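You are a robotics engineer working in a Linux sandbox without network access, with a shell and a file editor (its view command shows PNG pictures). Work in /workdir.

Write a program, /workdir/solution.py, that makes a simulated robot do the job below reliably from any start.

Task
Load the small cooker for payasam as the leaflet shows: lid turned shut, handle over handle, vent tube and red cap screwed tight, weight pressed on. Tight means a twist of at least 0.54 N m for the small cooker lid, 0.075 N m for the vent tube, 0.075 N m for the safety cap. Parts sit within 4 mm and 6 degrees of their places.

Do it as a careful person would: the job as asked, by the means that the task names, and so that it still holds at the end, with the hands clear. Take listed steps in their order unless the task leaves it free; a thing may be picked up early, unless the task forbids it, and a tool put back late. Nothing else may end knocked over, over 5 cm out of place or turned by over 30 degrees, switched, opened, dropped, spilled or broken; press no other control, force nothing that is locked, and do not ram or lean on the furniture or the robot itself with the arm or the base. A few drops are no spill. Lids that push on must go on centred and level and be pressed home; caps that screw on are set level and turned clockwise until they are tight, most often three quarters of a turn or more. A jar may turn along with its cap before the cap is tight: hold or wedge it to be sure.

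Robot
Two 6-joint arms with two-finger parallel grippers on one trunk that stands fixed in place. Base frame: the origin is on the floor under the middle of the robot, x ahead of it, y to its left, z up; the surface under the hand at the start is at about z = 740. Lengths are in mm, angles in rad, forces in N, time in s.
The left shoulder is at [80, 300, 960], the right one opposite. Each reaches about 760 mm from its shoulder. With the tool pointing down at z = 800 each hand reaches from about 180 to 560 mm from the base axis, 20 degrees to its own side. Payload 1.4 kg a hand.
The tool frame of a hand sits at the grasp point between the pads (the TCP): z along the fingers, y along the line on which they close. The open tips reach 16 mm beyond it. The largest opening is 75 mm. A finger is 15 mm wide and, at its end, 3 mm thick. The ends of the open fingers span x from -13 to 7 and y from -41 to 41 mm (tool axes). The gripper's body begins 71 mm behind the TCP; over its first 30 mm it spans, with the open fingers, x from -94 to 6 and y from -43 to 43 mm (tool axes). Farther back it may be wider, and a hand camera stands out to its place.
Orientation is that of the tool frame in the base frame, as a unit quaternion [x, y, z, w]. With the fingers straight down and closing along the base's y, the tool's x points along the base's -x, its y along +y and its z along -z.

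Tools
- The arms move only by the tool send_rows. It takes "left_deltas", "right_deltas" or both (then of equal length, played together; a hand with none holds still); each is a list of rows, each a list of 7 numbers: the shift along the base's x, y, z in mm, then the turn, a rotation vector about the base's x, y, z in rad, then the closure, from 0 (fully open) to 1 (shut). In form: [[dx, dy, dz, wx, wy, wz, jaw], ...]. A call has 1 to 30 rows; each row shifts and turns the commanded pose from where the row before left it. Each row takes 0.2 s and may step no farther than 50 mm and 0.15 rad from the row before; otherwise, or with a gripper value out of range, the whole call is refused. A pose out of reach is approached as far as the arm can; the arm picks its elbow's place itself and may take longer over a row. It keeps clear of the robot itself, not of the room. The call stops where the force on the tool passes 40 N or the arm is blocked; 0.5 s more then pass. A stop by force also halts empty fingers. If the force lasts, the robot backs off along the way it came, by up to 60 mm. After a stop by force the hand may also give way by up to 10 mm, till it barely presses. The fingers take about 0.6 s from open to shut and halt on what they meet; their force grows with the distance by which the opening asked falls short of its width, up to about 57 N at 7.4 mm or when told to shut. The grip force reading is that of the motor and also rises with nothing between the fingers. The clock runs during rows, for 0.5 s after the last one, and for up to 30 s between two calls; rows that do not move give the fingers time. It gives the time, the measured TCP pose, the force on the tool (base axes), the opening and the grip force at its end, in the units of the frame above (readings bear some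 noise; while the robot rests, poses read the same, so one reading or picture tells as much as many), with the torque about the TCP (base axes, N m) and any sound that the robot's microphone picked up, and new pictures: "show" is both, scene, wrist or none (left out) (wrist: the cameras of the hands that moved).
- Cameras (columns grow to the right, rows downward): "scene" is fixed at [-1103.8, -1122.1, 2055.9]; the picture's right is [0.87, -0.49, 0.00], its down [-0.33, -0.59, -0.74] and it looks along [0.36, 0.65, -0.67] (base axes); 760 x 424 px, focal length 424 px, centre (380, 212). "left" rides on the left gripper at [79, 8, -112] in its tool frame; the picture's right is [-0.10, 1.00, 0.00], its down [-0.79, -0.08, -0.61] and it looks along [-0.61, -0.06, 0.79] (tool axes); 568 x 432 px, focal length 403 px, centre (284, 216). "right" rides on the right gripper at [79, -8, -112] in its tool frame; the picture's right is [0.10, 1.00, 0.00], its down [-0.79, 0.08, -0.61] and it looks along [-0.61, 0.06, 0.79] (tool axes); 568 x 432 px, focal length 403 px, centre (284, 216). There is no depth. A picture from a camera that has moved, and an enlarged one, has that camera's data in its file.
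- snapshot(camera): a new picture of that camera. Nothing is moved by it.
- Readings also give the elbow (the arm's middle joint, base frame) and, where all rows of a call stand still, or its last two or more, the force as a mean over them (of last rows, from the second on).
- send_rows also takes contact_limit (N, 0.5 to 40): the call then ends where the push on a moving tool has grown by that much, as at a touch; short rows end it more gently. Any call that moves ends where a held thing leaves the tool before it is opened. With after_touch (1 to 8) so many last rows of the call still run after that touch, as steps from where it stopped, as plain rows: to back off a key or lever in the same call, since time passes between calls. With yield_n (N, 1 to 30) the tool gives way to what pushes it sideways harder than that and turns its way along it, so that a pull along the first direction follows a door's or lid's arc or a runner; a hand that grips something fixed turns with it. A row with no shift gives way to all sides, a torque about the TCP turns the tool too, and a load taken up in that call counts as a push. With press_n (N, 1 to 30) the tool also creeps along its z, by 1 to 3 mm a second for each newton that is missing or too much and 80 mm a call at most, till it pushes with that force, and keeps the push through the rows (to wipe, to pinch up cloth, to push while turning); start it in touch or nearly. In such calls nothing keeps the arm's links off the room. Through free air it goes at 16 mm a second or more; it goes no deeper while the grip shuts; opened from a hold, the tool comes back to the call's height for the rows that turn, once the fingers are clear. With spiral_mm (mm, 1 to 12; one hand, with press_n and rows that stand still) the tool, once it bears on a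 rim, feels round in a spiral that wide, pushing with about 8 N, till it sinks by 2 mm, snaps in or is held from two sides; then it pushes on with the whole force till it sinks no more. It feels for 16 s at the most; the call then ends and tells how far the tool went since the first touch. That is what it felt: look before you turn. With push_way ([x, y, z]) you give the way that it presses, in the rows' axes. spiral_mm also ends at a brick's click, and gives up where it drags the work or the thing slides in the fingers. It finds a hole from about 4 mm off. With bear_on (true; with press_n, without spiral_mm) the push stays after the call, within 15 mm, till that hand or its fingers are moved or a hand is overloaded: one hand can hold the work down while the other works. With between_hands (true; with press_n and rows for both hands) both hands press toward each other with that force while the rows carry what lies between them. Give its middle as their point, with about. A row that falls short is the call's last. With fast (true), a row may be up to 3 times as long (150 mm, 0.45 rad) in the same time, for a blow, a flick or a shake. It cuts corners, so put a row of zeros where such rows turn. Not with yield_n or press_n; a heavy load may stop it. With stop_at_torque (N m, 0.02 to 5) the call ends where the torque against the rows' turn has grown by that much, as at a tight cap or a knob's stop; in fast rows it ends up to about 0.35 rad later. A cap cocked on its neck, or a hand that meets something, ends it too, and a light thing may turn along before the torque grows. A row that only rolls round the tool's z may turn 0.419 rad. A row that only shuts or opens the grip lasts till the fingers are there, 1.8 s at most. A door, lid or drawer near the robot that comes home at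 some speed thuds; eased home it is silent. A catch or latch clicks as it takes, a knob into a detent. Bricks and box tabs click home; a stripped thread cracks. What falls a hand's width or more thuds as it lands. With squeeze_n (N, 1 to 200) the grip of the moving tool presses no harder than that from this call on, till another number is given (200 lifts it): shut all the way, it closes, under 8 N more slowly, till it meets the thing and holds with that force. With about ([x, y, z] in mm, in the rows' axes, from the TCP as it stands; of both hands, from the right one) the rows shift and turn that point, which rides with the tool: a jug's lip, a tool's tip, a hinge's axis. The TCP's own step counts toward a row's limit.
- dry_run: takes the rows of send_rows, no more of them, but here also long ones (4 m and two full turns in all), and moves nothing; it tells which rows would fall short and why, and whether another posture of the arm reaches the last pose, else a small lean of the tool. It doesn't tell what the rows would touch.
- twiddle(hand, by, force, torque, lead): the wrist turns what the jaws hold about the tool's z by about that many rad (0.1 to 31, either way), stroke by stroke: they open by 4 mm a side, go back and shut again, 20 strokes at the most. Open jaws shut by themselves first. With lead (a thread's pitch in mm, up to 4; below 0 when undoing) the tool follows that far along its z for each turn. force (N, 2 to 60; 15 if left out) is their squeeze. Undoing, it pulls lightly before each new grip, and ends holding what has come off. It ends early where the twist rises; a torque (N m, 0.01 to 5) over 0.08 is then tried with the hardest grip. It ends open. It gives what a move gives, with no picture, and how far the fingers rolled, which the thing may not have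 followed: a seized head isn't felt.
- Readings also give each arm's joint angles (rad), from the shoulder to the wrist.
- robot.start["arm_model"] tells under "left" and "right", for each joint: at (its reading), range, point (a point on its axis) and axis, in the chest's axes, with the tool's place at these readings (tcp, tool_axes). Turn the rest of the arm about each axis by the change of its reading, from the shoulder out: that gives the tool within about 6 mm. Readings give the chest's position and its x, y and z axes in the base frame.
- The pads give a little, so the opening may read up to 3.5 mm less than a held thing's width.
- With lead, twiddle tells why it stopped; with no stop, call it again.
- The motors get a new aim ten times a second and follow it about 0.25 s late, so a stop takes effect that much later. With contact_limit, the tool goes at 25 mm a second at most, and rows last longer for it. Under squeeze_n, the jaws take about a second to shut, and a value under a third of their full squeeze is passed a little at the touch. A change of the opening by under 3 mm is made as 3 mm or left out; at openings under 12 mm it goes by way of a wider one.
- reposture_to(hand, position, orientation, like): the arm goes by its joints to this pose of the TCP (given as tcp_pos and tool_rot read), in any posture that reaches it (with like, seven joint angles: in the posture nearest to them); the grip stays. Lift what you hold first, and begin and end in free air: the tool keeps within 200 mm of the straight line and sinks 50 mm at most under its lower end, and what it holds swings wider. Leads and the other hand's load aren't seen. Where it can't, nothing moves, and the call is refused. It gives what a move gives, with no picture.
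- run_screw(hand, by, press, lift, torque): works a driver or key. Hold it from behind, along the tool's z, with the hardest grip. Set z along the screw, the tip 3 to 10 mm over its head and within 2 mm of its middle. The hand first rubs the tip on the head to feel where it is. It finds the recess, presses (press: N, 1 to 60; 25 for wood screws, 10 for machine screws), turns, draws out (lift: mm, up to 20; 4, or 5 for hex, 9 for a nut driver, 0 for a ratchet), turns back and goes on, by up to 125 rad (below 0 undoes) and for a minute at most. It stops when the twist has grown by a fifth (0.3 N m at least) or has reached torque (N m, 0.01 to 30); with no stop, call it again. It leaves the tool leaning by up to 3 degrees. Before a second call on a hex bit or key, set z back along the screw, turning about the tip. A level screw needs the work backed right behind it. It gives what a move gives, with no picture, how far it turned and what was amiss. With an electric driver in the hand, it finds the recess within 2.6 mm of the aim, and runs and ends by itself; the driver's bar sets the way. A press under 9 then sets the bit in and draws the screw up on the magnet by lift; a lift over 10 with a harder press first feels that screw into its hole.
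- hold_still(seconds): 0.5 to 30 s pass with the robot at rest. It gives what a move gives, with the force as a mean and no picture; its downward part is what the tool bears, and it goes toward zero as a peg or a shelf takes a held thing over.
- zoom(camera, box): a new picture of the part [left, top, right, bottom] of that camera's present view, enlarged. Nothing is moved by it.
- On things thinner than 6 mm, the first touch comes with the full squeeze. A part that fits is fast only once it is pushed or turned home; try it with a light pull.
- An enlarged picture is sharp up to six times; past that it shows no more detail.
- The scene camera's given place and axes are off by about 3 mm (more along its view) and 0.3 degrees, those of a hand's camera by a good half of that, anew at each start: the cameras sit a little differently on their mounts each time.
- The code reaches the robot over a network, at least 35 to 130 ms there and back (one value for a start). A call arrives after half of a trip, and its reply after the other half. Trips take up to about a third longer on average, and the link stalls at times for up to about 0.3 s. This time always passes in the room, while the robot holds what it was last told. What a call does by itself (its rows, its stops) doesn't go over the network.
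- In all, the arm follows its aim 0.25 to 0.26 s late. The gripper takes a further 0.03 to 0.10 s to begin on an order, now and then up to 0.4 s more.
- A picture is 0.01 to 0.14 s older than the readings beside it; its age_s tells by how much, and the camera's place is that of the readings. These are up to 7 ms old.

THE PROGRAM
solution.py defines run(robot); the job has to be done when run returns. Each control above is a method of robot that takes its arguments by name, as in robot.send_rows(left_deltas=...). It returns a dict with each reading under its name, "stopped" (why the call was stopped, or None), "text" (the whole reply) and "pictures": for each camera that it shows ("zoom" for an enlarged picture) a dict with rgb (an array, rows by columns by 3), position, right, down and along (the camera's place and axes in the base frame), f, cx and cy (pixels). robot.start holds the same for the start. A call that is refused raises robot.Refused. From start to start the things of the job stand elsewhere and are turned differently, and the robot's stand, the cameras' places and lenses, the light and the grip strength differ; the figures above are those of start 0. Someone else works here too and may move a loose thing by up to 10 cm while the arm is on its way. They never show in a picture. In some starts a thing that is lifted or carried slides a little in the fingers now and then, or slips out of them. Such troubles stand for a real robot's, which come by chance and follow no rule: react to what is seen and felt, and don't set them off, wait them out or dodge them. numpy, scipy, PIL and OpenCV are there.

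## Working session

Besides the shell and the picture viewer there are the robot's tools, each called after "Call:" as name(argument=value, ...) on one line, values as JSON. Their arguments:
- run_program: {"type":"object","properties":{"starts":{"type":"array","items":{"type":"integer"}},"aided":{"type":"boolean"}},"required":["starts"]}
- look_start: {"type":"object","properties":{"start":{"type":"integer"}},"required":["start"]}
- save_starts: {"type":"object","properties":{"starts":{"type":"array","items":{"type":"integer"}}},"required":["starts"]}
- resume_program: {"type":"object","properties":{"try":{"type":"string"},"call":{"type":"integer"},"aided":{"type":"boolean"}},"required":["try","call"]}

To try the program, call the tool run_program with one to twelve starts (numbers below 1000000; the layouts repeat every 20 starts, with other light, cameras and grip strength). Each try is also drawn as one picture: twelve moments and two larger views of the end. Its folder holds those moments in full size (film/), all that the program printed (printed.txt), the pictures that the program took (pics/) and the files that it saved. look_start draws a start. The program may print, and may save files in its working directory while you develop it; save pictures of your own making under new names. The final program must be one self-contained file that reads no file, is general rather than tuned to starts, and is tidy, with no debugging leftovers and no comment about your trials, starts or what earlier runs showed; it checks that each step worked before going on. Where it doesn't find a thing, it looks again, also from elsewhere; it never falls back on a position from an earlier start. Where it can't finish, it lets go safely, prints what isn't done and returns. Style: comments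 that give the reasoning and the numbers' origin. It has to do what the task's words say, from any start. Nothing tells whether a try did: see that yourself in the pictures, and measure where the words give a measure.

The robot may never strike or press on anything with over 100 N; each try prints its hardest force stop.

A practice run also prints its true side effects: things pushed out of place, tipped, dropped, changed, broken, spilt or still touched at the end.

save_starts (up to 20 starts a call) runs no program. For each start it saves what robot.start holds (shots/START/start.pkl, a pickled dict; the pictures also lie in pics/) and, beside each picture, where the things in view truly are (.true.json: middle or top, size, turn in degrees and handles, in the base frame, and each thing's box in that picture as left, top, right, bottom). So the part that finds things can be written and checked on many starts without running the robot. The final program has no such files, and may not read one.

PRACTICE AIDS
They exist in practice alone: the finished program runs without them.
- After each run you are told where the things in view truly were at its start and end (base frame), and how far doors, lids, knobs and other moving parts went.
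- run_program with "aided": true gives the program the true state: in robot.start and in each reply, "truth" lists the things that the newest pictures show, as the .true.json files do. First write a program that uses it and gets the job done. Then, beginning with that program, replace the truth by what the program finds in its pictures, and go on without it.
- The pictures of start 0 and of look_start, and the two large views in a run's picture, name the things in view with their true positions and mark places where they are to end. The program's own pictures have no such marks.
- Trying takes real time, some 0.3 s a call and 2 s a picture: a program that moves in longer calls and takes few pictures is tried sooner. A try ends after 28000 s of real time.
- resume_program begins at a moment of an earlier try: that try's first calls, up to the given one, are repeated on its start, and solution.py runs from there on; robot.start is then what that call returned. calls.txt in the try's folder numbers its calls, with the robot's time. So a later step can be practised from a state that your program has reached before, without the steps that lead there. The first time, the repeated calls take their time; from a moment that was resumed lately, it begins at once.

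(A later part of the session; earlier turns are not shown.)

```bash
cd /workdir && cat src/10_geom.py src/20_arm.py src/30_vision.py
```

```text
"""Loads the small cooker for payasam in the leaflet's order: grid, dal pan, jaggery pan, pan cover, gasket,
lid (turned shut, handle over handle), vent tube and red cap (screwed tight), weight (pressed on).

The wrists are off by degrees from what they read, so both arms are first calibrated on the trays' outlines.
Every part is found by fitting its shape to the edges in a hand camera's picture. It is measured again just
before it is gripped, in the fingers and in its place, each time from a posture near the one in which the hand
will act, so that the arm's remaining error cancels. A step that does not come off raises Trouble; the robot
then lets go, looks again and begins that step anew.

Lengths are in mm, angles in rad unless degrees are named, and poses are 4 x 4 matrices in the base frame.
"""
from copy import copy
from functools import lru_cache

import cv2
import numpy as np
from numpy.linalg import inv
from scipy.optimize import least_squares
from scipy.spatial import cKDTree
from scipy.spatial.transform import Rotation

DEG = np.pi / 180
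UP = np.array([0.0, 0.0, 1.0])
DOWN = np.diag([-1.0, 1.0, -1.0])  # fingers down, closing along y, camera toward the robot
TABLE = 740.0                      # given by the task
TRAY_FLOOR = 744.0


class Trouble(Exception):
    """A step did not come off; the caller may look again and retry."""


# ---------------------------------------------------------------- geometry

def rot(vector):
    """Rotation matrix of a rotation vector (Rodrigues' formula)."""
    return cv2.Rodrigues(np.asarray(vector, float).reshape(3, 1))[0]


def rotvec(R):
    return Rotation.from_matrix(R).as_rotvec()


def axis_turn(axis, a):
    a = np.asarray(a, float)
    i, j = (axis + 1) % 3, (axis + 2) % 3
    R = np.zeros(a.shape + (3, 3))
    R[..., axis, axis] = 1
    R[..., i, i] = R[..., j, j] = np.cos(a)
    R[..., j, i], R[..., i, j] = np.sin(a), -np.sin(a)
    return R


def Rx(a):
    return axis_turn(0, a)


def Ry(a):
    return axis_turn(1, a)


def Rz(a):
    return axis_turn(2, a)


def pose(R=np.eye(3), p=(0, 0, 0)):
    """A 4 x 4 pose. Like most functions here it also takes whole stacks."""
    T = np.zeros(np.broadcast_shapes(np.shape(R)[:-2], np.shape(p)[:-1]) + (4, 4))
    T[..., :3, :3], T[..., :3, 3], T[..., 3, 3] = R, p, 1
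    return T


def at(x=0.0, y=0.0, z=0.0):
    return pose(p=(x, y, z))


def apply(T, points):
    origin = T[:3, 3] if T.ndim == 2 else T[..., None, :3, 3]
    return np.asarray(points, float) @ T[..., :3, :3].swapaxes(-1, -2) + origin


def shifted(T, by):
    return pose(T[..., :3, :3], T[..., :3, 3] + by)


def raised(T, height):
    return shifted(T, UP * height)


def turned(T, vector, about):
    """T turned by a rotation vector about a point."""
    R = rot(vector)
    return pose(R @ T[:3, :3], about + R @ (T[:3, 3] - about))


def norm(v):
    return np.linalg.norm(v, axis=-1)


def unit(v):
    v = np.asarray(v, float)
    return v / np.maximum(norm(v), 1e-9)[..., None]


def wrap(a):
    return (a + np.pi) % (2 * np.pi) - np.pi


def heading(a):
    """Level unit vector(s) at the angle(s) a."""
    a = np.asarray(a, float)
    return np.stack([np.cos(a), np.sin(a), np.zeros_like(a)], -1)


def bearing(v):
    return np.arctan2(v[..., 1], v[..., 0])


def angle_between(a, b):
    return np.arccos(np.clip((unit(a) * unit(b)).sum(-1), -1, 1))


def swing(a, b):
    """The shortest rotation that takes direction a to direction b."""
    return rot(unit(np.cross(a, b)) * angle_between(a, b))


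def gap(A, B):
    """Shift and rotation vector that lead from pose A to pose B."""
    return B[:3, 3] - A[:3, 3], rotvec(B[:3, :3] @ A[:3, :3].T)


def line(A, B, step=30.0, turn=0.1):
    """Poses along the straight way from A (left out) to B."""
    d, w = gap(A, B)
    n = int(max(norm(d) / step, norm(w) / turn)) + 1
    share = np.arange(1, n + 1)[:, None] / n
    return pose(Rotation.from_rotvec(w * share).as_matrix() @ A[:3, :3], A[:3, 3] + d * share)


def grid_of(*ranges):
    """All combinations of the values in the ranges, one array for each range."""
    return [values.ravel() for values in np.meshgrid(*ranges, indexing="ij")]


# ---------------------------------------------------------------- the arms

# Link lengths and joint ranges as robot.start["arm_model"] gives them. The six angles are
# counted alike for both arms: yaw, shoulder, elbow, wrist pitch, wrist swing, roll.
SHOULDER = {"left": np.array([60.0, 300.0, 960.0]), "right": np.array([60.0, -300.0, 960.0])}
UPPER_ARM, FOREARM, WRIST, ELBOW_ZERO = 264.0, 252.3, 73.9, 0.240
WRIST_IN_TOOL = np.array([-44.0, 0.0, -166.4])
Q_MIN = np.array([-2.58, -1.535, 0.035, -1.535, -1.535, -2.059])
Q_MAX = np.array([2.58, 2.059, 3.054, 1.535, 1.535, 2.059])
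FULL_OPENING = 75.0


def links(side, q):
    """Places of the elbow, the wrist's pitch joint and the wrist's centre."""
    yaw, shoulder, elbow, wrist = np.moveaxis(q[..., :4, None], -2, 0)
    out = heading(yaw[..., 0])
    points = [SHOULDER[side] + 20 * out]
    for length, lean in (UPPER_ARM, shoulder), (FOREARM, shoulder + elbow - ELBOW_ZERO), (WRIST, shoulder + elbow + wrist):
        points.append(points[-1] + length * (np.sin(lean) * out + np.cos(lean) * UP))
    return points[1:]


def forward(side, q):
    """Tool pose at the joint angles q."""
    R = Rz(q[..., 0]) @ Ry(q[..., 1:4].sum(-1) - np.pi) @ Rx(q[..., 4]) @ Rz(q[..., 5]) @ DOWN
    return pose(R, links(side, q)[2] - R @ WRIST_IN_TOOL)


def inverse(side, T):
    """Joint angles for a tool pose. Beyond the reach the elbow angle comes out negative."""
    wrist = T[..., :3, :3] @ WRIST_IN_TOOL + T[..., :3, 3] - SHOULDER[side]
    yaw = bearing(wrist)
    M = Rz(-yaw) @ T[..., :3, :3]
    side_swing = np.arcsin(np.clip(M[..., 1, 2], -1, 1))
    pitch = np.arctan2(-M[..., 0, 2], -M[..., 2, 2])
    roll = bearing((Rx(-side_swing) @ Ry(-pitch) @ M @ DOWN)[..., 0])
    out = norm(wrist[..., :2]) + WRIST * np.sin(pitch) - 20
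    up = wrist[..., 2] + WRIST * np.cos(pitch)
    cosine = (out ** 2 + up ** 2 - UPPER_ARM ** 2 - FOREARM ** 2) / (2 * UPPER_ARM * FOREARM)
    bend = np.arccos(np.clip(cosine, -1, 1))
    shoulder = np.arctan2(out, up) - np.arctan2(FOREARM * np.sin(bend), UPPER_ARM + FOREARM * np.cos(bend))
    elbow = bend + ELBOW_ZERO
    return np.stack([yaw, shoulder, np.where(cosine < 0.99, elbow, -cosine),
                     pitch + np.pi - shoulder - elbow, side_swing, roll], -1)


def sag(q):
    """How far shoulder and wrist give under the arm's own weight (fitted to camera poses)."""
    give, pitch = np.zeros_like(q), np.sin(q[..., 1:4].sum(-1))
    reach = UPPER_ARM * np.sin(q[..., 1]) + FOREARM * np.sin(q[..., 1] + q[..., 2] - ELBOW_ZERO) + WRIST * pitch
    give[..., 1], give[..., 3], give[..., 4] = 0.67 * reach / 400, 0.84 * pitch, -0.76 * np.sin(q[..., 4])
    return give * DEG


def camera_mount(side):
    """The hand camera's nominal pose in the tool frame (from the task's figures)."""
    s = 1 if side == "left" else -1
    u, _, v = np.linalg.svd([[-0.097 * s, -0.7872, -0.609], [0.9953, -0.077 * s, -0.0595 * s],
                             [0, -0.6118, 0.791]])
    return pose(u @ v, [79, 8 * s, -112.3])


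class Hand:
    """One arm. Its callers deal in true poses; the errors of the readings are undone here."""

    def __init__(self, rig, side):
        self.rig, self.side = rig, side
        self.offsets = np.zeros(6)   # true joint angles less those read
        self.stand = np.eye(4)       # how the whole arm is tilted and shifted against its readings
        self.drift = 0.0             # the share of that in height which was found after the calibration
        self.mount = camera_mount(side)
        self.jaw = 0.0
        self.whole = None            # the newest picture that is not enlarged

    def read(self, name):
        return np.array(self.rig.reply[f"{self.side}_{name}"], float)

    @property
    def width(self):
        return float(self.read("gripper_width"))

    @property
    def force(self):
        return self.read("contact_force")

    @property
    def read_pose(self):
        return pose(Rotation.from_quat(self.read("tool_rot")).as_matrix(), self.read("tcp_pos"))

    @property
    def joints(self):
        return inverse(self.side, self.read_pose)

    @property
    def tool(self):
        return self.tool_at(self.joints)

    def tool_at(self, q):
        return self.stand @ forward(self.side, q + self.offsets + sag(q))

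    def correct_height(self, error):
        """Takes note that the tool is that much lower than reckoned. In all that is never over 7 mm."""
        change = np.clip(self.drift - error, -7, 7) - self.drift
        self.drift, self.stand = self.drift + change, raised(self.stand, change)

    def joints_for(self, T):
        q = inverse(self.side, inv(self.stand) @ T) - self.offsets
        return q - sag(q)

    def margin(self, T):
        """Least distance (rad) of a joint from its stop at the pose T; negative if out of reach.

        A nearly straight elbow is as bad as a stop, so 125 mm of reach in hand count as one radian.
        """
        q = self.joints_for(T)
        in_hand = (UPPER_ARM + FOREARM) * (1 - np.cos((q[..., 2] - ELBOW_ZERO) / 2))
        return np.minimum(np.minimum(q - Q_MIN, Q_MAX - q).min(-1), in_hand / 125)

    def within_reach(self, way):
        """The poses of a way up to the first that is out of reach."""
        return way[np.minimum.accumulate(self.margin(way)) > 0]

    def rows(self, path):
        """Rows that lead from the present readings through the true poses of path.

        They add to the robot's last aim, so each call makes up for what friction left over from the one before.
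        """
        rows, last = [], self.read_pose
        for q in map(self.joints_for, path):
            if q[2] < 0:
                raise Trouble(f"the {self.side} hand would have to go beyond its reach")
            for step in line(last, forward(self.side, q), 48.0, 0.145):
                rows.append([*np.concatenate(gap(last, step)).tolist(), self.jaw])
                last = step
        return rows

    def send(self, rows, **options):
        """Plays rows; gives the reason why they were cut short, or None."""
        for k in range(0, len(rows), 30):
            reply = self.rig.call("send_rows", **{self.side + "_deltas": rows[k:k + 30]}, **options)
            if reply["stopped"] or "out of reach" in reply["text"]:
                return reply["stopped"] or "out of reach"
        return None

    def rest(self, rows=1):
        return [[0.0] * 6 + [self.jaw]] * rows

    def follow(self, path, **options):
        return self.send(self.rows(path), **options)

    def move(self, T, step=30.0, **options):
        """A straight move. A last row at rest lets the lagging arm arrive before it is read."""
        return self.follow([*line(self.tool, T, step), T], **options)

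    def settle(self, T, within=0.6, tries=3):
        """Friction leaves the arm a millimetre or two off its aim: nudge it until it reads right."""
        for _ in range(tries):
            d, w = gap(self.tool, T)
            if norm(d) < within and norm(w) < within * DEG:
                break
            self.move(T)
        return norm(gap(self.tool, T)[0])

    def sink(self, depth):
        """Lowers the aim by depth, whatever is in the way, and gives how far the tool has followed."""
        before, count = self.tool[2, 3], int(abs(depth) / 2) + 1
        self.send([[0, 0, -depth / count, 0, 0, 0, self.jaw]] * count + self.rest())
        return before - self.tool[2, 3]

    def slide(self, way, **options):
        """Shifts the aim by a short way. Correcting that by the readings would wind the soft arm up, and it would overshoot."""
        self.send(self.rest(3) + [[*(way / 6).tolist(), 0, 0, 0, self.jaw]] * 6 + self.rest(2), **options)

    def open_to(self, width):
        self.jaw = float(np.clip(1 - width / FULL_OPENING, 0, 1))
        self.send(self.rest())

    def grip(self, force=200):
        self.jaw = 1.0
        self.send(self.rest(3), squeeze_n=force)
        return self.width

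    def look(self):
        """A picture after a row at rest, so that the arm has stopped creeping and the readings go with it."""
        self.send(self.rest(), show="wrist")
        self.whole = self.rig.reply["pictures"][self.side]
        return View(self, self.whole)

    def zoom(self, centre, radius):
        """An enlarged view of a ball in space; six times is as far as the detail goes."""
        local = apply(inv(self.tool @ self.mount), centre)
        whole = self.whole
        rows, columns = whole["rgb"].shape[:2]
        half = np.clip(whole["f"] * radius / local[2], rows / 12, rows / 2) * np.array([columns / rows, 1])
        middle = np.clip(whole["f"] * local[:2] / local[2] + [whole["cx"], whole["cy"]], half, [columns, rows] - half)
        box = [int(round(v)) for v in (*(middle - half), *(middle + half))]
        return View(self, self.rig.robot.zoom(camera=self.side, box=box)["pictures"]["zoom"])


class Rig:
    """The robot with its newest readings."""

    def __init__(self, robot):
        self.robot, self.reply = robot, robot.start
        self.left, self.right = Hand(self, "left"), Hand(self, "right")
        self.hands = (self.left, self.right)

    def call(self, control, **arguments):
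        self.reply = getattr(self.robot, control)(**arguments)
        return self.reply

    def other(self, hand):
        return self.right if hand is self.left else self.left


# ---------------------------------------------------------------- pictures

# A finger's outline as the hand camera sees it, in the tool frame with y counted from the pad:
# up the front edge on the outside, and up the back edge on the inside.
FINGER_FRONT = np.array([[7, 3.1, 10], [7, 4.2, 3.7], [7, 6, -4.9], [7, 8.4, -16], [7, 13, -25], [7, 16, -34],
                         [7, 19, -40], [7, 21.5, -48], [7, 23, -53], [7, 23, -71]], float)
FINGER_BACK = np.array([[3, 0, 16.4], [-7, 0, 14], [-12.7, 0, 8.6], [-19, 0, 0], [-25, 0, -13], [-33, 0, -26],
                        [-45, 0, -42], [-60, 0, -60]], float)
RACK_ROW = 332  # the gripper's body fills the picture below this row


def sample(image, uv):
    """Bilinear lookup at points (..., 2); zero outside the image."""
    flat = np.asarray(uv, np.float32).reshape(-1, 2)
    padded = np.zeros(((len(flat) // 1024 + 1) * 1024, 2), np.float32)
    padded[:len(flat)] = flat
    out = cv2.remap(image, padded.reshape(-1, 1024, 2), None, cv2.INTER_LINEAR)
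    return out.reshape((-1,) + image.shape[2:])[:len(flat)].reshape(np.shape(uv)[:-1] + image.shape[2:])


def blurred(image, sigma):
    return cv2.GaussianBlur(image, (0, 0), sigma)


class View:
    """A hand camera's picture with the joint angles at which it was taken.

    The maps made from it take many times its memory, so only the latest ones are kept.
    """

    def __init__(self, hand, picture):
        self.hand, self.joints, self.opening = hand, hand.joints, hand.width
        self.pixels, self.whole = picture["rgb"], hand.whole
        self.f, self.centre = picture["f"], np.array([picture["cx"], picture["cy"]]) - 0.5
        self.update()

    @property
    def rgb(self):
        return self.pixels.astype(np.float32)

    def update(self):
        """Takes over the hand's newest calibration."""
        self.tool = self.hand.tool_at(self.joints)
        self.camera = self.tool @ self.hand.mount
        self.eye = self.camera[:3, 3]
        self.free = self._not_gripper()

    def _not_gripper(self):
        free = np.ones(self.pixels.shape[:2], np.uint8)
        scale = self.f / self.whole["f"]
        free[max(0, int(self.centre[1] + (RACK_ROW - self.whole["cy"]) * scale)):] = 0
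        for s in (1, -1):
            outline = np.vstack([FINGER_FRONT[::-1], FINGER_BACK, [[7, 0, -71]]]) + [0, self.opening / 2, 0]
            polygon = np.round(self.project(apply(self.tool, outline * [1, s, 1]))).astype(np.int32)
            cv2.fillPoly(free, [polygon], 0)
            cv2.polylines(free, [polygon], True, 0, int(10 * scale))
        free[[0, 1, -2, -1]], free[:, [0, 1, -2, -1]] = 0, 0
        return free.astype(np.float32)

    def project(self, points):
        local = (points - self.eye) @ self.camera[:3, :3]
        return self.f * local[..., :2] / np.maximum(local[..., 2:], 1.0) + self.centre

    def local_rays(self, uv):
        return np.concatenate([(uv - self.centre) / self.f, np.ones(np.shape(uv)[:-1] + (1,))], -1)

    def on_plane(self, uv, z):
        d = self.local_rays(np.asarray(uv, float)) @ self.camera[:3, :3].T
        return self.eye + d * (z - self.eye[2]) / np.minimum(d[..., 2:], -0.02)

    def pixels_per_mm(self, point):
        return self.f / max((point - self.eye) @ self.camera[:3, 2], 1.0)

    def sees(self, points):
        return sample(self.free, self.project(points)) > 0.99

    def greenness(self, sigma=0.8):
        """(G - R) / (G + R): about 0.2 on the trays, -0.16 on the wood and 0 on steel and rubber."""
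        c = blurred(self.rgb, sigma)
        return (c[..., 1] - c[..., 0]) / (c[..., 1] + c[..., 0] + 8)

    @lru_cache(1)
    def slopes(self):
        """How each colour changes along the rows and along the columns. The square root evens out edges in light and shade."""
        root = np.sqrt(blurred(self.rgb, 0.7) + 4)
        return cv2.Scharr(root, -1, 1, 0) / 32, cv2.Scharr(root, -1, 0, 1) / 32

    @lru_cache(10)
    def edge_map(self, sigma):
        """Edge strength (0 to 1) times the cosine and sine of twice the edge's angle, blurred if sigma is over half a pixel."""
        if sigma > 0.5:
            return blurred(self.edge_map(0.5), sigma)
        gx, gy = self.slopes()
        xx, yy, xy = (gx * gx).sum(2), (gy * gy).sum(2), (gx * gy).sum(2)
        return np.dstack([xx - yy, 2 * xy]) * (self.free / (xx + yy + 0.6))[..., None]

    @lru_cache(2)
    def edges_by_way(self, size):
        """For each of twelve directions, the strength of the best edge that runs about that way in a disc of size pixels."""
        edges, disc = self.edge_map(0.5), cv2.getStructuringElement(cv2.MORPH_ELLIPSE, (size, size))
        strength = norm(edges)
        return np.array([cv2.dilate(strength * (edges @ way[:2] > 0.85 * strength), disc) for way in heading(np.arange(12) * np.pi / 6)])

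    def agreement(self, points, tangents, blur_mm):
        """How well the picture's edges lie along the given ones, point by point."""
        uv = self.project(points)
        t = unit(self.project(points + tangents) - uv)
        sigma = max(blur_mm * self.pixels_per_mm(points.reshape(-1, 3).mean(0)), 0.5)
        found = sample(self.edge_map(2.0 ** round(np.log2(sigma))), uv)
        return found[..., 0] * (t[..., 1] ** 2 - t[..., 0] ** 2) - found[..., 1] * 2 * t[..., 0] * t[..., 1]

    def closeness(self, points, tangents, reach_mm):
        """Point by point the strength of the best edge within reach that runs about the given way.

        Unlike agreement, this makes no more of a bundle of streaks than of one outline.
        """
        size = 2 * int(reach_mm * self.pixels_per_mm(points.reshape(-1, 3).mean(0))) + 1
        uv = self.project(points)
        twice = 2 * bearing(self.project(points + tangents) - uv) + np.pi
        u, v = np.moveaxis(np.clip(np.round(uv), 0, np.array(self.free.shape[::-1]) - 1).astype(int), -1, 0)
        return self.edges_by_way(size)[np.round(twice / (np.pi / 6)).astype(int) % 12, v, u]

    def nearest_edges(self, points, tangents, window):
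        """For each point the edge found across it within window pixels: its place, normal and whether there is one."""
        uv = self.project(points)
        t = unit(self.project(points + tangents) - uv)
        normal = np.stack([t[:, 1], -t[:, 0]], 1)
        steps = np.arange(-window - 0.5, window + 0.75, 0.5)
        across = uv[:, None] + normal[:, None] * steps[:, None]
        gx, gy = (sample(slope, across) for slope in self.slopes())
        g = cv2.GaussianBlur(norm(gx * normal[:, None, :1] + gy * normal[:, None, 1:]), (3, 1), 0)
        peak = (g[:, 1:-1] > g[:, 2:]) & (g[:, 1:-1] >= g[:, :-2]) & (g[:, 1:-1] > 0.3)
        merit = peak * np.sqrt(g[:, 1:-1]) * np.exp(-(steps[1:-1] / window) ** 2)
        k, rows = merit.argmax(1) + 1, np.arange(len(uv))
        a, b, c = g[rows, k - 1], g[rows, k], g[rows, k + 1]
        offset = steps[k] + 0.25 * (a - c) / np.minimum(a - 2 * b + c, -1e-6)
        return uv + normal * offset[:, None], normal, merit.max(1) > 0


# ---------------------------------------------------------------- fitting shapes to edges
# A shape is a function of the eye's place in the thing's own frame. It gives the points and
# tangents of the edges seen from there, as an array (n, 2, 3).

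def ring(radius, z=0.0, spacing=5.0, centre=(0, 0)):
    a = np.linspace(0, 2 * np.pi, max(24, int(2 * np.pi * radius / spacing)), endpoint=False)
    return np.stack([radius * heading(a) + [*centre, z], heading(a + np.pi / 2)], 1)


def segment(a, b, spacing=4.0):
    a, b = np.array(a, float), np.array(b, float)
    n = max(2, int(norm(b - a) / spacing))
    return np.stack([a + (b - a) * ((np.arange(n) + 0.5) / n)[:, None], np.tile(unit(b - a), (n, 1))], 1)


def polyline(points, spacing=4.0):
    return np.concatenate([segment(a, b, spacing) for a, b in zip(points[:-1], points[1:])])


def seen_edges(shape, view, T, hidden):
    edges = shape(apply(inv(T), view.eye))
    points, tangents = apply(T, edges[:, 0]), edges[:, 1] @ T[:3, :3].T
    keep = view.sees(points)
    if hidden is not None:
        keep &= ~hidden(view, points)
    return points[keep], tangents[keep]


class Fit:
    """A fitted pose, with the points of the shape that are in view and which of them lie on edges."""

    def __init__(self, T, points, hits):
        self.T, self.place, self.points, self.hits = T, T[:3, 3], points, hits
        self.count = int(hits.sum())
        self.support = self.count / (len(hits) + 3)


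class Search:
    """Seeks the pose near a guess at which a shape's edges lie on those in the views.

    shifts (mm) and turns (degrees, about the point about) tell how far off the guess may be along
    the base's axes. grain is the size of the finest detail in mm. A pose is given as six numbers x.
    """

    def __init__(self, shape, views, guess, shifts, turns=(0, 0, 0), about=None, hidden=None, grain=0.5):
        self.shape, self.views, self.guess, self.hidden, self.grain = shape, views, guess, hidden, grain
        self.about = guess[:3, 3] if about is None else about
        self.spread = np.maximum(np.concatenate([shifts, np.array(turns) * DEG]), 1e-6)
        self.random = np.random.default_rng(0)

    def placed(self, x):
        return shifted(turned(self.guess, x[3:], self.about), x[:3])

    def edges(self, x):
        seen = [(view, *seen_edges(self.shape, view, self.placed(x), self.hidden)) for view in self.views]
        return [entry for entry in seen if len(entry[1])]

    def ranked(self, x, scatter, count, smear):
        """Random poses round x, best first, and the blur at which they were told apart."""
        trials = x + self.random.standard_normal((count, 6)) @ scatter.T
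        turn = (Rotation.from_rotvec(trials[:, 3:]).as_matrix() @ rot(x[3:]).T).transpose(0, 2, 1)
        score, blur, edges = -0.002 * ((trials / self.spread) ** 2).sum(1), self.grain, self.edges(x)
        total = sum(len(points) for _, points, _ in edges)
        stride = total // 180 + 1
        for view, points, tangents in edges:
            moved = (points[::stride] - self.about - x[:3]) @ turn + self.about + trials[:, None, :3]
            blur = max(self.grain, smear * np.sqrt(((moved - points[::stride]) ** 2).sum(2).mean()))
            score += view.agreement(moved, tangents[::stride] @ turn, blur).sum(1) * stride / total * (blur / self.grain) ** 0.5
        return trials[np.argsort(-score)], blur

    def narrow(self, x, scatter, rounds):
        """A random search that draws closer round its best finds round by round."""
        for _ in range(rounds):
            best, blur = self.ranked(x, scatter, 400, 0.25)
            x = best[:8].mean(0)
            scatter = np.linalg.cholesky(np.cov(best[:25].T) * 1.2 + np.diag((0.02 * self.spread) ** 2))
            if blur <= self.grain:
                break
        return x

    def polish(self, x):
        """Least squares on the nearest edges."""
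        for window in (2.0, 1.5, 1.2, 1.2):
            normal_matrix, gradient = np.diag(self.spread ** -2.0), -x / self.spread ** 2
            tried, misses = np.zeros((0, 3)), np.zeros(0)
            for view, points, tangents in self.edges(x):
                pixel = max(1.0, 0.4 * self.grain * view.pixels_per_mm(points.mean(0)))
                edge, normal, found = view.nearest_edges(points, tangents, window * pixel)
                uv = view.project(points)
                miss = np.where(found, ((edge - uv) * normal).sum(1) / pixel, 9.0)
                moves = [*np.eye(3), *(np.cross(axis, points - self.about - x[:3]) for axis in np.eye(3))]
                J = np.stack([((view.project(points + 1e-3 * m) - uv) * normal).sum(1) for m in moves], 1) * 1e3 / pixel
                # Neighbouring points err together, so each counts as if it were good to a whole pixel.
                weight = found / (1 + (miss / 0.5) ** 2) ** 2
                normal_matrix += J.T @ (J * weight[:, None])
                gradient += J.T @ (miss * weight)
                tried, misses = np.vstack([tried, points]), np.append(misses, miss)
            x = x + np.linalg.solve(normal_matrix, gradient)
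        return Fit(self.placed(x), tried, np.abs(misses) < 0.6)

    def best(self):
        """A rim has edges side by side, and the first find may lie on the wrong one: so try round it, too."""
        first = self.narrow(np.zeros(6), np.diag(self.spread), 9)
        reach = np.minimum(self.spread, np.repeat([5 * self.grain, 2 * DEG], 3))
        trials, starts = self.ranked(first, np.diag(reach), 1500, 0.0)[0][:40], [first]
        for trial in trials:
            if len(starts) < 4 and min(norm((trial - start)[:2]) for start in starts) > 2 * self.grain:
                starts.append(self.narrow(trial, np.diag(0.3 * reach), 2))
        return max(map(self.polish, starts), key=lambda found: found.support)


def fit(*arguments, **options):
    return Search(*arguments, **options).best()
```

```bash
cd /workdir && cat src/40_calib.py src/45_space.py src/50_parts.py
```

```text
# ---------------------------------------------------------------- calibration

TRAY_HALF, TRAY_CORNER, TRAY_RIM = np.array([150.0, 210.0]), 15.0, 750.0
HOME = {"left": np.array([308.0, 300.0, 1010.0]), "right": np.array([308.0, -300.0, 1010.0])}


def tray_outline(view):
    """Rays to the points of a picture where green borders on wood."""
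    green = view.greenness()
    contours, _ = cv2.findContours((green > 0.02).astype(np.uint8), cv2.RETR_LIST, cv2.CHAIN_APPROX_NONE)
    uv = np.concatenate([np.zeros((0, 2))] + [c[::6, 0] for c in contours if len(c) > 60])
    if not len(uv):
        return np.zeros((0, 3))
    inward = unit(sample(np.dstack(np.gradient(blurred(green, 2))[::-1]), uv))
    keep = sample(cv2.erode(view.free, np.ones((9, 9))), uv) > 0.99
    for distance in (3, 12):
        keep &= (sample(green, uv + distance * inward) > 0.1) & (sample(green, uv - 0.8 * distance * inward) < -0.06)
    for _ in range(2):
        rise = np.maximum(sample(green, uv + 0.5 * inward) - sample(green, uv - 0.5 * inward), 0.02)
        uv = uv - inward * np.clip((sample(green, uv) - 0.02) / rise, -1, 1)[:, None]
    return view.local_rays(uv[keep])


def outside_tray(points, tray, inset=0.0):
    """Signed distance of points from the outline of a tray (x, y, yaw), seen from above."""
    local = np.abs((points[..., :2] - tray[:2]) @ Rz(tray[2])[:2, :2]) - (TRAY_HALF - TRAY_CORNER - inset)
    return norm(np.maximum(local, 0)) + np.minimum(local.max(-1), 0) - TRAY_CORNER


def outline_misses(camera, rays, trays):
    """By what angle the rays miss the nearer tray's outline: its rim, or its foot if that shows."""
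    d = rays @ camera[:3, :3].T
    rim, foot = ((z - camera[2, 3]) / np.minimum(d[:, 2], -0.05) for z in (TRAY_RIM, TABLE))
    misses = np.array([np.minimum(outside_tray(camera[:3, 3] + d * rim[:, None], tray) / rim,
                                  outside_tray(camera[:3, 3] + d * foot[:, None], tray, 1.7) / foot) for tray in trays])
    return misses[np.abs(misses).argmin(0), np.arange(len(rays))]


def rough_tray(views, side):
    """Middle of the tray on that hand's side: where a tray's area covers the most green."""
    xs, ys = np.arange(100, 900, 10.0), np.arange(-900, 900, 10.0)
    ground = np.stack([*np.meshgrid(xs, ys, indexing="ij"), np.full((len(xs), len(ys)), TRAY_FLOOR)], -1)
    votes = np.zeros(ground.shape[:2], np.float32)
    for view in views:
        green = sample(view.greenness() * view.free, view.project(ground))
        votes += 1.0 * (green > 0.1) - 1.0 * (green < -0.1)
    cover = cv2.blur(np.sign(votes), (42, 30))
    cover[:, (ys < 0) if side == "left" else (ys > -100)] = 0
    i, j = np.unravel_index(blurred(cover, 1.5).argmax(), cover.shape)
    if cover[i, j] < 0.1:
        raise Trouble(f"no tray in sight on the {side}")
    return np.array([xs[i], ys[j], 0.0])


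def calibrate_mount(hand, views):
    """Finds how the camera sits on its mount from where it sees the open fingers."""
    seen = [FINGER_FRONT[:-1], FINGER_BACK[:3]]
    outline = np.concatenate([polyline((part + [0, FULL_OPENING / 2, 0]) * [1, s, 1], 2.0)
                              for part in seen for s in (1, -1)])
    frames = [copy(view) for view in views]
    for frame in frames:  # the same pictures, taken in the tool's frame and with the fingers not masked
        frame.camera, frame.eye, frame.free = hand.mount, hand.mount[:3, 3], np.ones_like(frame.free)
    found = fit(lambda eye: outline, frames, np.eye(4), (1.2, 1.2, 1.2), (0.1, 0.1, 0.1), about=hand.mount[:3, 3])
    hand.mount = inv(found.T) @ hand.mount


def calibrate(rig, views, trays):
    """Fits both arms' joint offsets and the trays' places to the outlines in the views.

    Gives the trays and the median miss in pixels. The priors follow the task's words: the wrist
    is off by degrees, the tool's place only by millimetres, least so in the starting posture.
    """
    outlines = [tray_outline(view) for view in views]
    spread = np.array([0.5, 0.5, 0.5, 4, 4, 4]) * DEG
    mounts = [hand.mount for hand in rig.hands]
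    homes = [inverse(hand.side, pose(DOWN, HOME[hand.side])) for hand in rig.hands]

    def take(x):
        for hand, own, mount, home in zip(rig.hands, x[:28].reshape(2, 14), mounts, homes):
            hand.offsets = own[:6] * spread
            tilt = pose(rot([*(DEG * own[6:8]), 0]))
            place = (tilt @ forward(hand.side, home + hand.offsets))[:3, 3]
            hand.stand = shifted(tilt, HOME[hand.side] - place + 2.5 * own[8:11])
            hand.mount, hand.drift = mount @ pose(rot(0.15 * DEG * own[11:])), 0.0
        return np.array(trays) + x[28:].reshape(2, 3) * [50, 50, 0.1]

    def misses(x):
        placed = take(x)
        return [view.f * outline_misses(view.hand.tool_at(view.joints) @ view.hand.mount, rays, placed)
                for view, rays in zip(views, outlines)]

    def cost(x, scale):
        # All points of a view share its pose's error, so a view counts as about eight readings.
        robust = [np.sign(m) * np.sqrt(np.log1p((m / scale) ** 2) * 8 / max(len(m), 40)) for m in misses(x)]
        return np.concatenate(robust + [x * min(1.0, 3.0 / scale)])

    x = np.zeros(34)
    for scale in (30, 10, 3, 1):
        x = least_squares(cost, x, args=(scale,), method="lm", max_nfev=8 * 35).x
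    worst = max(np.median(np.abs(np.concatenate([m for m, view in zip(misses(x), views) if view.hand is hand])))
                for hand in rig.hands)
    for view in views:
        view.update()
    return take(x), worst


# ---------------------------------------------------------------- the room that things and hands take

class Ring:
    """A solid of revolution about z between two radii and two heights."""

    def __init__(self, inner, outer, bottom, top, x=0.0):
        self.inner, self.outer, self.bottom, self.top = inner or -outer, outer, bottom, top
        self.foot = np.array([x, 0.0, 0.0])

    def beyond(self, p):
        radius = norm((p - self.foot)[..., :2])
        return np.stack([np.maximum(self.inner - radius, radius - self.outer),
                         np.maximum(self.bottom - p[..., 2], p[..., 2] - self.top)], -1)

    def corners(self):
        return np.concatenate([ring(self.outer, z, 20)[:, 0] + self.foot for z in (self.bottom, self.top)])


class Box:
    def __init__(self, xs, ys, zs):
        self.low, self.high = np.array([xs, ys, zs], float).T

    def beyond(self, p):
        return np.maximum(self.low - p, p - self.high)

    def corners(self):
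        return np.stack(grid_of(*(np.linspace(a, b, int((b - a) / 25) + 2) for a, b in zip(self.low, self.high))), 1)


def distance(solids, T, points):
    """Signed distance of points from solids that stand at the pose T."""
    local = apply(inv(T), points)
    return np.min([norm(np.maximum(d, 0)) + np.minimum(d.max(-1), 0) for d in (s.beyond(local) for s in solids)], 0)


def hand_balls(opening):
    """The hand as balls (x, y, z, radius) in the tool frame.

    A finger is a wedge from its tip to the gripper's body; its faces are sampled without a radius.
    The rest follows the task's figures and the other hand's pictures.
    """
    balls = []
    for z, back, front in [(16.4, -3, 5), (13, -8, 6.5)] + [(z, z - 22, 6.5) for z in range(9, -72, -8)]:
        for x in np.linspace(back, front, int((front - back) / 14) + 2):
            for y in opening / 2 + np.array([0, max(3, 4.7 - 0.3 * z)]):
                balls += [(x, y, z, 0), (x, -y, z, 0)]
    for x, y, z in zip(*grid_of(np.linspace(-91, 3, 7), np.linspace(-40, 40, 6), (-74, -86, -98))):
        if x in (-91, 3) or abs(y) == 40 or z == -74:
            balls.append((x, y, z, 3))
    return np.array(balls + [(-44, 0, -130, 45), (82, 0, -120, 28), (45, 0, -130, 18), (10, 0, -130, 18)])


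class Thing:
    """A part with the room it takes. Its frame has the origin in the middle of its underside."""

    def __init__(self, name, solids, T=None):
        self.name, self.solids, self.T = name, solids, T
        self.corners = np.concatenate([solid.corners() for solid in solids])

    @property
    def place(self):
        return self.T[:3, 3]

    @property
    def yaw(self):
        return bearing(self.T[:3, 0])


ROOMY = 30.0  # more clearance than this is not worth telling apart
# The table, and the robot's own platform, trunk and shoulders as dry_run outlines them.
FIXTURES = [Thing("table", [Box((0, 1200), (-1200, 1200), (640, TABLE))], at()),
            Thing("robot", [Box((-100, 165), (-478, 478), (700, 873)), Box((-100, 80), (-100, 100), (700, 1600))], at()),
            *(Thing("shoulder", [Ring(0, 52, -110, 50)], pose(p=point)) for point in SHOULDER.values())]
# Where a hand waits. Pointing straight down at this height, its wrist would be at its stop.
PARKED = {side: pose(Ry(-15 * DEG) @ DOWN, (300, y, 1010)) for side, y in (("left", 400), ("right", -430))}


def arm_balls(hand, q):
    elbow, pitch, wrist = links(hand.side, q)
    return np.stack([wrist] + [pitch + (elbow - pitch) * share for share in (0, 0.25, 0.5, 0.75, 1)], -2)


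def clearance(hand, poses, things, opening=None, load=None):
    """For each tool pose the least distance of arm, hand and load from the things.

    load holds the points of a carried thing in the tool frame.
    """
    balls = hand_balls(hand.width if opening is None else opening)
    if load is not None:
        balls = np.vstack([balls, np.pad(load, ((0, 0), (0, 1)))])
    flat = poses.reshape(-1, 4, 4)
    points = np.concatenate([apply(flat, balls[:, :3]), arm_balls(hand, hand.joints_for(flat))], 1)
    radii = np.concatenate([balls[:, 3], np.full(6, 45.0)])
    least = np.full(len(flat), ROOMY)
    low, high = (points - radii[:, None]).min(1) - ROOMY, (points + radii[:, None]).max(1) + ROOMY
    for thing in things + FIXTURES:
        corners = apply(thing.T, thing.corners)
        near = ((low < corners.max(0)) & (high > corners.min(0))).all(1)
        if near.any():
            least[near] = np.minimum(least[near], (distance(thing.solids, thing.T, points[near]) - radii).min(1))
    return least.reshape(poses.shape[:-2])


def arm_things(hand):
    """An arm where it is now, as obstacles for the other."""
    places = np.vstack([arm_balls(hand, hand.joints), apply(hand.tool, [[-5, 0, -25], [-44, 0, -90], [70, 0, -120]])])
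    return [Thing("arm", [Ring(0, 55, -55, 55)], pose(hand.tool[:3, :3], place)) for place in places]


def hidden_by(things):
    """A test of which points of a shape lie behind the things."""
    def hidden(view, points):
        sight, blocked = unit(view.eye - points), np.zeros(len(points), bool)
        for thing in things:
            # Each line of sight is tried over the stretch where it is at the thing's height.
            heights = apply(thing.T, thing.corners)[:, 2]
            low, high = (np.maximum((z - points[:, 2]) / np.maximum(sight[:, 2], 0.1), 4) for z in (heights.min(), heights.max()))
            ray = points + sight * np.linspace(low, high, 60)[..., None]
            blocked |= distance(thing.solids, thing.T, ray).min(0) < 0.5
        return blocked
    return hidden


def merit(hand, ways, things, need, ample=10.0, **grip):
    """How good each of the ways (a stack of pose sequences) is: 1 for ample room and reach, -inf if it fails."""
    margin = hand.margin(ways).min(-1)
    room = np.full(margin.shape, -np.inf)
    reached = margin > 0.04
    if reached.any():
        room[reached] = clearance(hand, ways[reached], things, **grip).min(-1)
    good = 0.4 * np.minimum(margin / 0.25, 1) + 0.6 * np.minimum((room - need) / (ample - need), 1)
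    return np.where(room >= need, good, -np.inf)


def by_joints(hand, A, B):
    a, b = hand.joints_for(A), hand.joints_for(B)
    n = int(np.abs(b - a).max() / 0.07) + 1
    return hand.tool_at(a + (b - a) * np.arange(1, n + 1)[:, None] / n)


def lifted(hand, T, z):
    """T raised to the height z and drawn in toward the shoulder as far as the reach demands."""
    inward = unit((SHOULDER[hand.side] - T[:3, 3]) * [1, 1, 0])
    options = shifted(raised(T, max(0, z - T[2, 3])), inward * np.arange(0, 300, 15)[:, None])
    reached = hand.margin(options) > 0.06
    return options[reached.argmax()] if reached.any() else T


def route(hand, goal, things, load=None, upright=None):
    """Legs of a free way from the present pose to goal.

    upright is a direction in the tool frame that has to keep pointing up. Long ways lead over the
    cooker's height where they can, since things may have been moved since they were seen.
    """
    start, things = hand.tool, things + arm_things(hand.rig.other(hand))
    ends = np.array([start, goal])
    at_ends = clearance(hand, ends, things, load=load).min() - 1, hand.margin(ends).min() - 0.01

    def fits(leg, need, margin):
        return (hand.margin(leg).min() > margin and clearance(hand, leg, things, load=load).min() >= need
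                and (upright is None or angle_between(leg[:, :3, :3] @ upright, UP).max() < 25 * DEG))

    def aside(T):
        """T stepped aside to where there is most room to rise, as from under the cooker's flange."""
        options = shifted(T, 35 * heading(np.arange(8) * np.pi / 4))
        room = np.min([clearance(hand, raised(options, height), things, load=load) for height in range(0, 121, 30)], 0)
        return options[np.where(hand.margin(options) > 0.04, room, -np.inf).argmax()]

    def detours():
        if norm(gap(start, goal)[0]) < 130:
            yield []
        for z in (915, 960, 1010):
            up, over = lifted(hand, start, z), lifted(hand, goal, z)
            yield from ([up, over], [raised(start, 25), up, over, raised(goal, 25)], [up], [over])
        yield []
        for out, back in (aside(start), goal), (start, aside(goal)), (aside(start), aside(goal)):
            yield from ([out, lifted(hand, out, z), lifted(hand, back, z), back] for z in (915, 960, 1010))
        yield from ([lifted(hand, start, z), PARKED[hand.side], lifted(hand, goal, z)] for z in (915, 1010, 0))

    for wanted in np.minimum([(22, 0.05), (22, 0.01), (4, 0.01)], at_ends):  # room in mm, and margin of the joints
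        for stops in detours():
            legs = []
            for A, B in zip([start] + stops, stops + [goal]):
                legs.append(next((leg for leg in (line(A, B, 25.0, 0.08), by_joints(hand, A, B)) if fits(leg, *wanted)), None))
                if legs[-1] is None:
                    break
            else:
                return legs
    raise Trouble(f"no free way for the {hand.side} hand")


# ---------------------------------------------------------------- the parts
# All sizes were measured in calibrated pictures of the parts. Handles point along a part's own x.

COOKER_BORE, COOKER_RIM, GASKET_SEAT = 75.0, 122.0, 116.0
LID_EDGE, STUD_TOP, BOSS_TOP, OUTER_STUD = 17.7, 50.0, 41.0, -52.0
ARROW = 30 * DEG  # the lid's arrow lies this far clockwise of its handle


def handle_outline(eye, root, bottom, top, rounding=3.5):
    """The outline of a handle: a waisted bar with rounded corners."""
    x = np.arange(root + 4, 180, 3.0)
    half = np.interp(x, (root, 130, 180), (15.0, 11.0, 13.0))
    sides = []
    for s in (1, -1):
        outward = unit(s * np.array([0, eye[2] - top, s * 12 - eye[1]]))
        height = top - rounding if outward[2] > 0 else bottom + rounding
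        points = np.stack([x, s * (half - rounding), np.full(len(x), height)], 1) + rounding * outward
        sides.append(np.stack([points, unit(np.gradient(points, axis=0))], 1))
    return np.concatenate(sides)


def without_handle(shape):
    def body(eye):
        edges = shape(eye)
        return edges[norm(edges[:, 0, :2]) < 94]
    return body


def lugs_shape(eye):
    """What shows of the cooker round the gasket: six lugs and the handle."""
    lugs = ring(89, COOKER_RIM, 2.5)
    return np.concatenate([lugs[np.abs(bearing(lugs[:, 0]) / DEG % 60 - 30) < 8.5], handle_outline(eye, 78, 85, 100)])


def cooker_shape(eye):
    flange = ring(86.5, COOKER_RIM, 4.0)
    return np.concatenate([ring(COOKER_BORE, COOKER_RIM, 4.0), flange[np.abs(bearing(flange[:, 0]) / DEG % 60 - 30) > 11.5], lugs_shape(eye)])


def lid_shape(eye):
    arrow = apply(pose(Rz(-ARROW)), [[92.4, 0, 17.7], [81, 6.9, 20.8], [81, -6.9, 20.8], [92.4, 0, 17.7]])
    return np.concatenate([ring(93.2, LID_EDGE, 4.0), handle_outline(eye, 94, 3, 17), polyline(arrow, 1.5),
                           *(ring(10.4, BOSS_TOP, 2.0, (x, 0)) for x in (0, OUTER_STUD))])


def rims(*circles):
    """The shape made of circles (radius, z, side) round the axis.

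    With side 0 a circle shows all round; with 1 only where its outside faces the eye, with -1 where its inside does.
    """
    rings = [ring(radius, z, 3.0) for radius, z, _ in circles]
    edges, sides = np.concatenate(rings), np.repeat([side for *_, side in circles], [len(points) for points in rings])
    outward = unit(edges[:, 0] * [1, 1, 0])
    return lambda eye: edges[sides * (unit(eye - edges[:, 0]) * outward).sum(1) >= 0]


HOLES = np.concatenate([radius * heading(np.arange(count) * 2 * np.pi / count) + UP * 12 for radius, count in ((12, 6), (27, 12), (42, 18))])


def lathe(profile, creases):
    """The shape of a solid turned part: the outline of its profile (radius, z) and the circles at its creases."""
    radii, heights = np.array(profile, float).T
    sharp = [ring(radius, z, 1.2) for radius, z in creases]
    faces = np.diff([(0, heights[0]), *profile, (0, heights[-1])], axis=0)
    soft = [(ring(*corner, 1.2), faces[k:k + 2]) for k, corner in enumerate(profile) if corner not in creases]
    circles = np.concatenate([circle for circle, _ in soft])
    normals = np.concatenate([unit(circle[:, :1] * [1, 1, 0]) * pair[:, 1:] - UP * pair[:, :1] for circle, pair in soft])
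    z = np.arange(heights[0] + 0.4, heights[-1], 0.8)
    r = np.interp(z, heights, radii)
    slope = (np.interp(z + 0.01, heights, radii) - r) / 0.01

    def shape(eye):
        # A soft corner shows only where one of its two faces is turned away.
        edges = [*sharp, circles[(normals * (eye - circles[:, :1])).sum(2).prod(1) < 0]]
        # The outline runs where the surface's normal is square to the line of sight.
        cosine = (r + slope * (eye[2] - z)) / max(norm(eye[:2]), 1e-6)
        on = np.abs(cosine) < 0.98
        for s in (1, -1):
            out = heading(bearing(eye) + s * np.arccos(cosine[on]))
            edges.append(np.stack([out * r[on, None] + UP * z[on, None], unit(out * slope[on, None] + UP)], 1))
        edges = np.concatenate(edges)
        ray = edges[:, :1] + unit(eye - edges[:, :1]) * np.geomspace(0.6, 40, 24)[:, None]
        inside = norm(ray[..., :2]) < np.interp(ray[..., 2], heights, radii, -1, -1) - 0.15
        return edges[~inside.any(1)]
    return shape


STUD = lathe([(10.4, -2), (10.4, 0), (3.9, 0.01), (3.9, 7), (2.95, 9)], [(10.4, 0), (3.9, 0.01), (2.95, 9)])


class Part(Thing):
    """A thing of the job.

    circles are the rims (radius, z) by which a large part is told from above, and lies the tilts (degrees)
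    at which a small one can rest on its side. Lying steel mirrors the table along its flanks, and may then
    look a seventh thinner than it is: slim is its shape in that case.
    """

    def __init__(self, name, solids, shape, circles=(), face=None, lies=(90,), slim=None):
        super().__init__(name, solids)
        self.shape, self.circles, self.face, self.lies, self.slim = shape, circles, face, lies, slim
        self.height, self.radius = self.corners[:, 2].max(), solids[0].outer
        self.small, self.handled = not circles, self.corners[:, 0].max() > 100

    @property
    def middle(self):
        return apply(self.T, UP * (self.height / 2 if self.small else self.circles[0][1]))

    @property
    def body(self):
        """The part without its handles."""
        return Thing(self.name, [solid for solid in self.solids if isinstance(solid, Ring)], self.T)


def make_parts():
    def pan(name, face):
        return Part(name, [Ring(52, 54.5, 5, 36), Ring(0, 54, 0, 24)], rims((53.7, 36, 0), (51.2, 36, 0), (54.2, 5, 1)),
                    [(53.7, 36), (51.2, 36)], face)

    def stud(x):
        return [Ring(0, 10, 0, BOSS_TOP, x), Ring(0, 4, 0, STUD_TOP, x)]

    def vent(k):
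        return lathe([(10 * k, 0), (10 * k, 13), (7 * k, 15), (7 * k, 18), (4 * k, 18.9), (4 * k, 30.4), (2.75, 32)],
                     [(10 * k, 0), (5, 0), (10 * k, 13), (7 * k, 15), (7 * k, 18), (2.75, 32), (1.3, 32)])

    def weight(k):
        return lathe([(12.45 * k, 0), (12.45 * k, 19.4), (11.1 * k, 20.95), (6.3, 21), (11.35, 25.9), (11.35, 32), (10.8, 34), (8.8, 34.9)],
                     [(12.45 * k, 0), (11.1 * k, 20.95)])

    return (
        Part("cooker", [Ring(COOKER_BORE, 89, 118, COOKER_RIM), Ring(COOKER_BORE, 78, 0, COOKER_RIM), Ring(0, 78, 0, 4),
                        Box((78, 190), (-15, 15), (85, 100)), Box((-105, -78), (-25, 25), (85, 102))],
             cooker_shape, [(COOKER_BORE, COOKER_RIM), (87, COOKER_RIM)]),
        Part("grid", [Ring(57, 60, 9, 18), Ring(0, 60, 9, 12), Ring(0, 52, 0, 9)],
             rims((60, 18, 0), (57, 18, 0), (60, 9, 1), (57, 12, -1)), [(60, 18), (57, 18)], "holed"),
        pan("dal pan", "yellow"),
        pan("jaggery pan", "brown"),
        Part("pan cover", [Ring(0, 56, 0, 10), Ring(0, 30, 0, 12), Ring(0, 10, 12, 26)],
             rims((56.3, 9, 0), (9.9, 23.6, 0)), [(56.3, 9)], face="plain"),
        Part("gasket", [Ring(70, 85, 5, 10.5), Ring(70, 73, 0, 5)],
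             rims((85, 10.5, -1), (85, 6, 1), (70, 10.5, 1), (70.2, 0, -1)), [(85, 10.5), (70, 10.5)]),
        Part("lid", [Ring(0, 93, 0, 18), Ring(0, 75, 0, 28), Ring(0, 45, 0, 36), *stud(0), *stud(OUTER_STUD),
                     Box((93, 190), (-15, 15), (3, 17))], lid_shape, [(93, LID_EDGE)], "plain"),
        Part("vent tube", [Ring(0, 10, 0, 13), Ring(0, 7, 13, 18), Ring(0, 4, 18, 32)], vent(1), lies=(90, 109), slim=vent(0.86)),
        Part("red cap", [Ring(0, 10, 0, 15)], lathe([(10, 0), (10, 12.5), (9, 15)], [(10, 0), (9, 15)]), face="red"),
        Part("weight", [Ring(0, 12.5, 0, 21), Ring(0, 11.4, 21, 35)], weight(1), slim=weight(0.86)))
```

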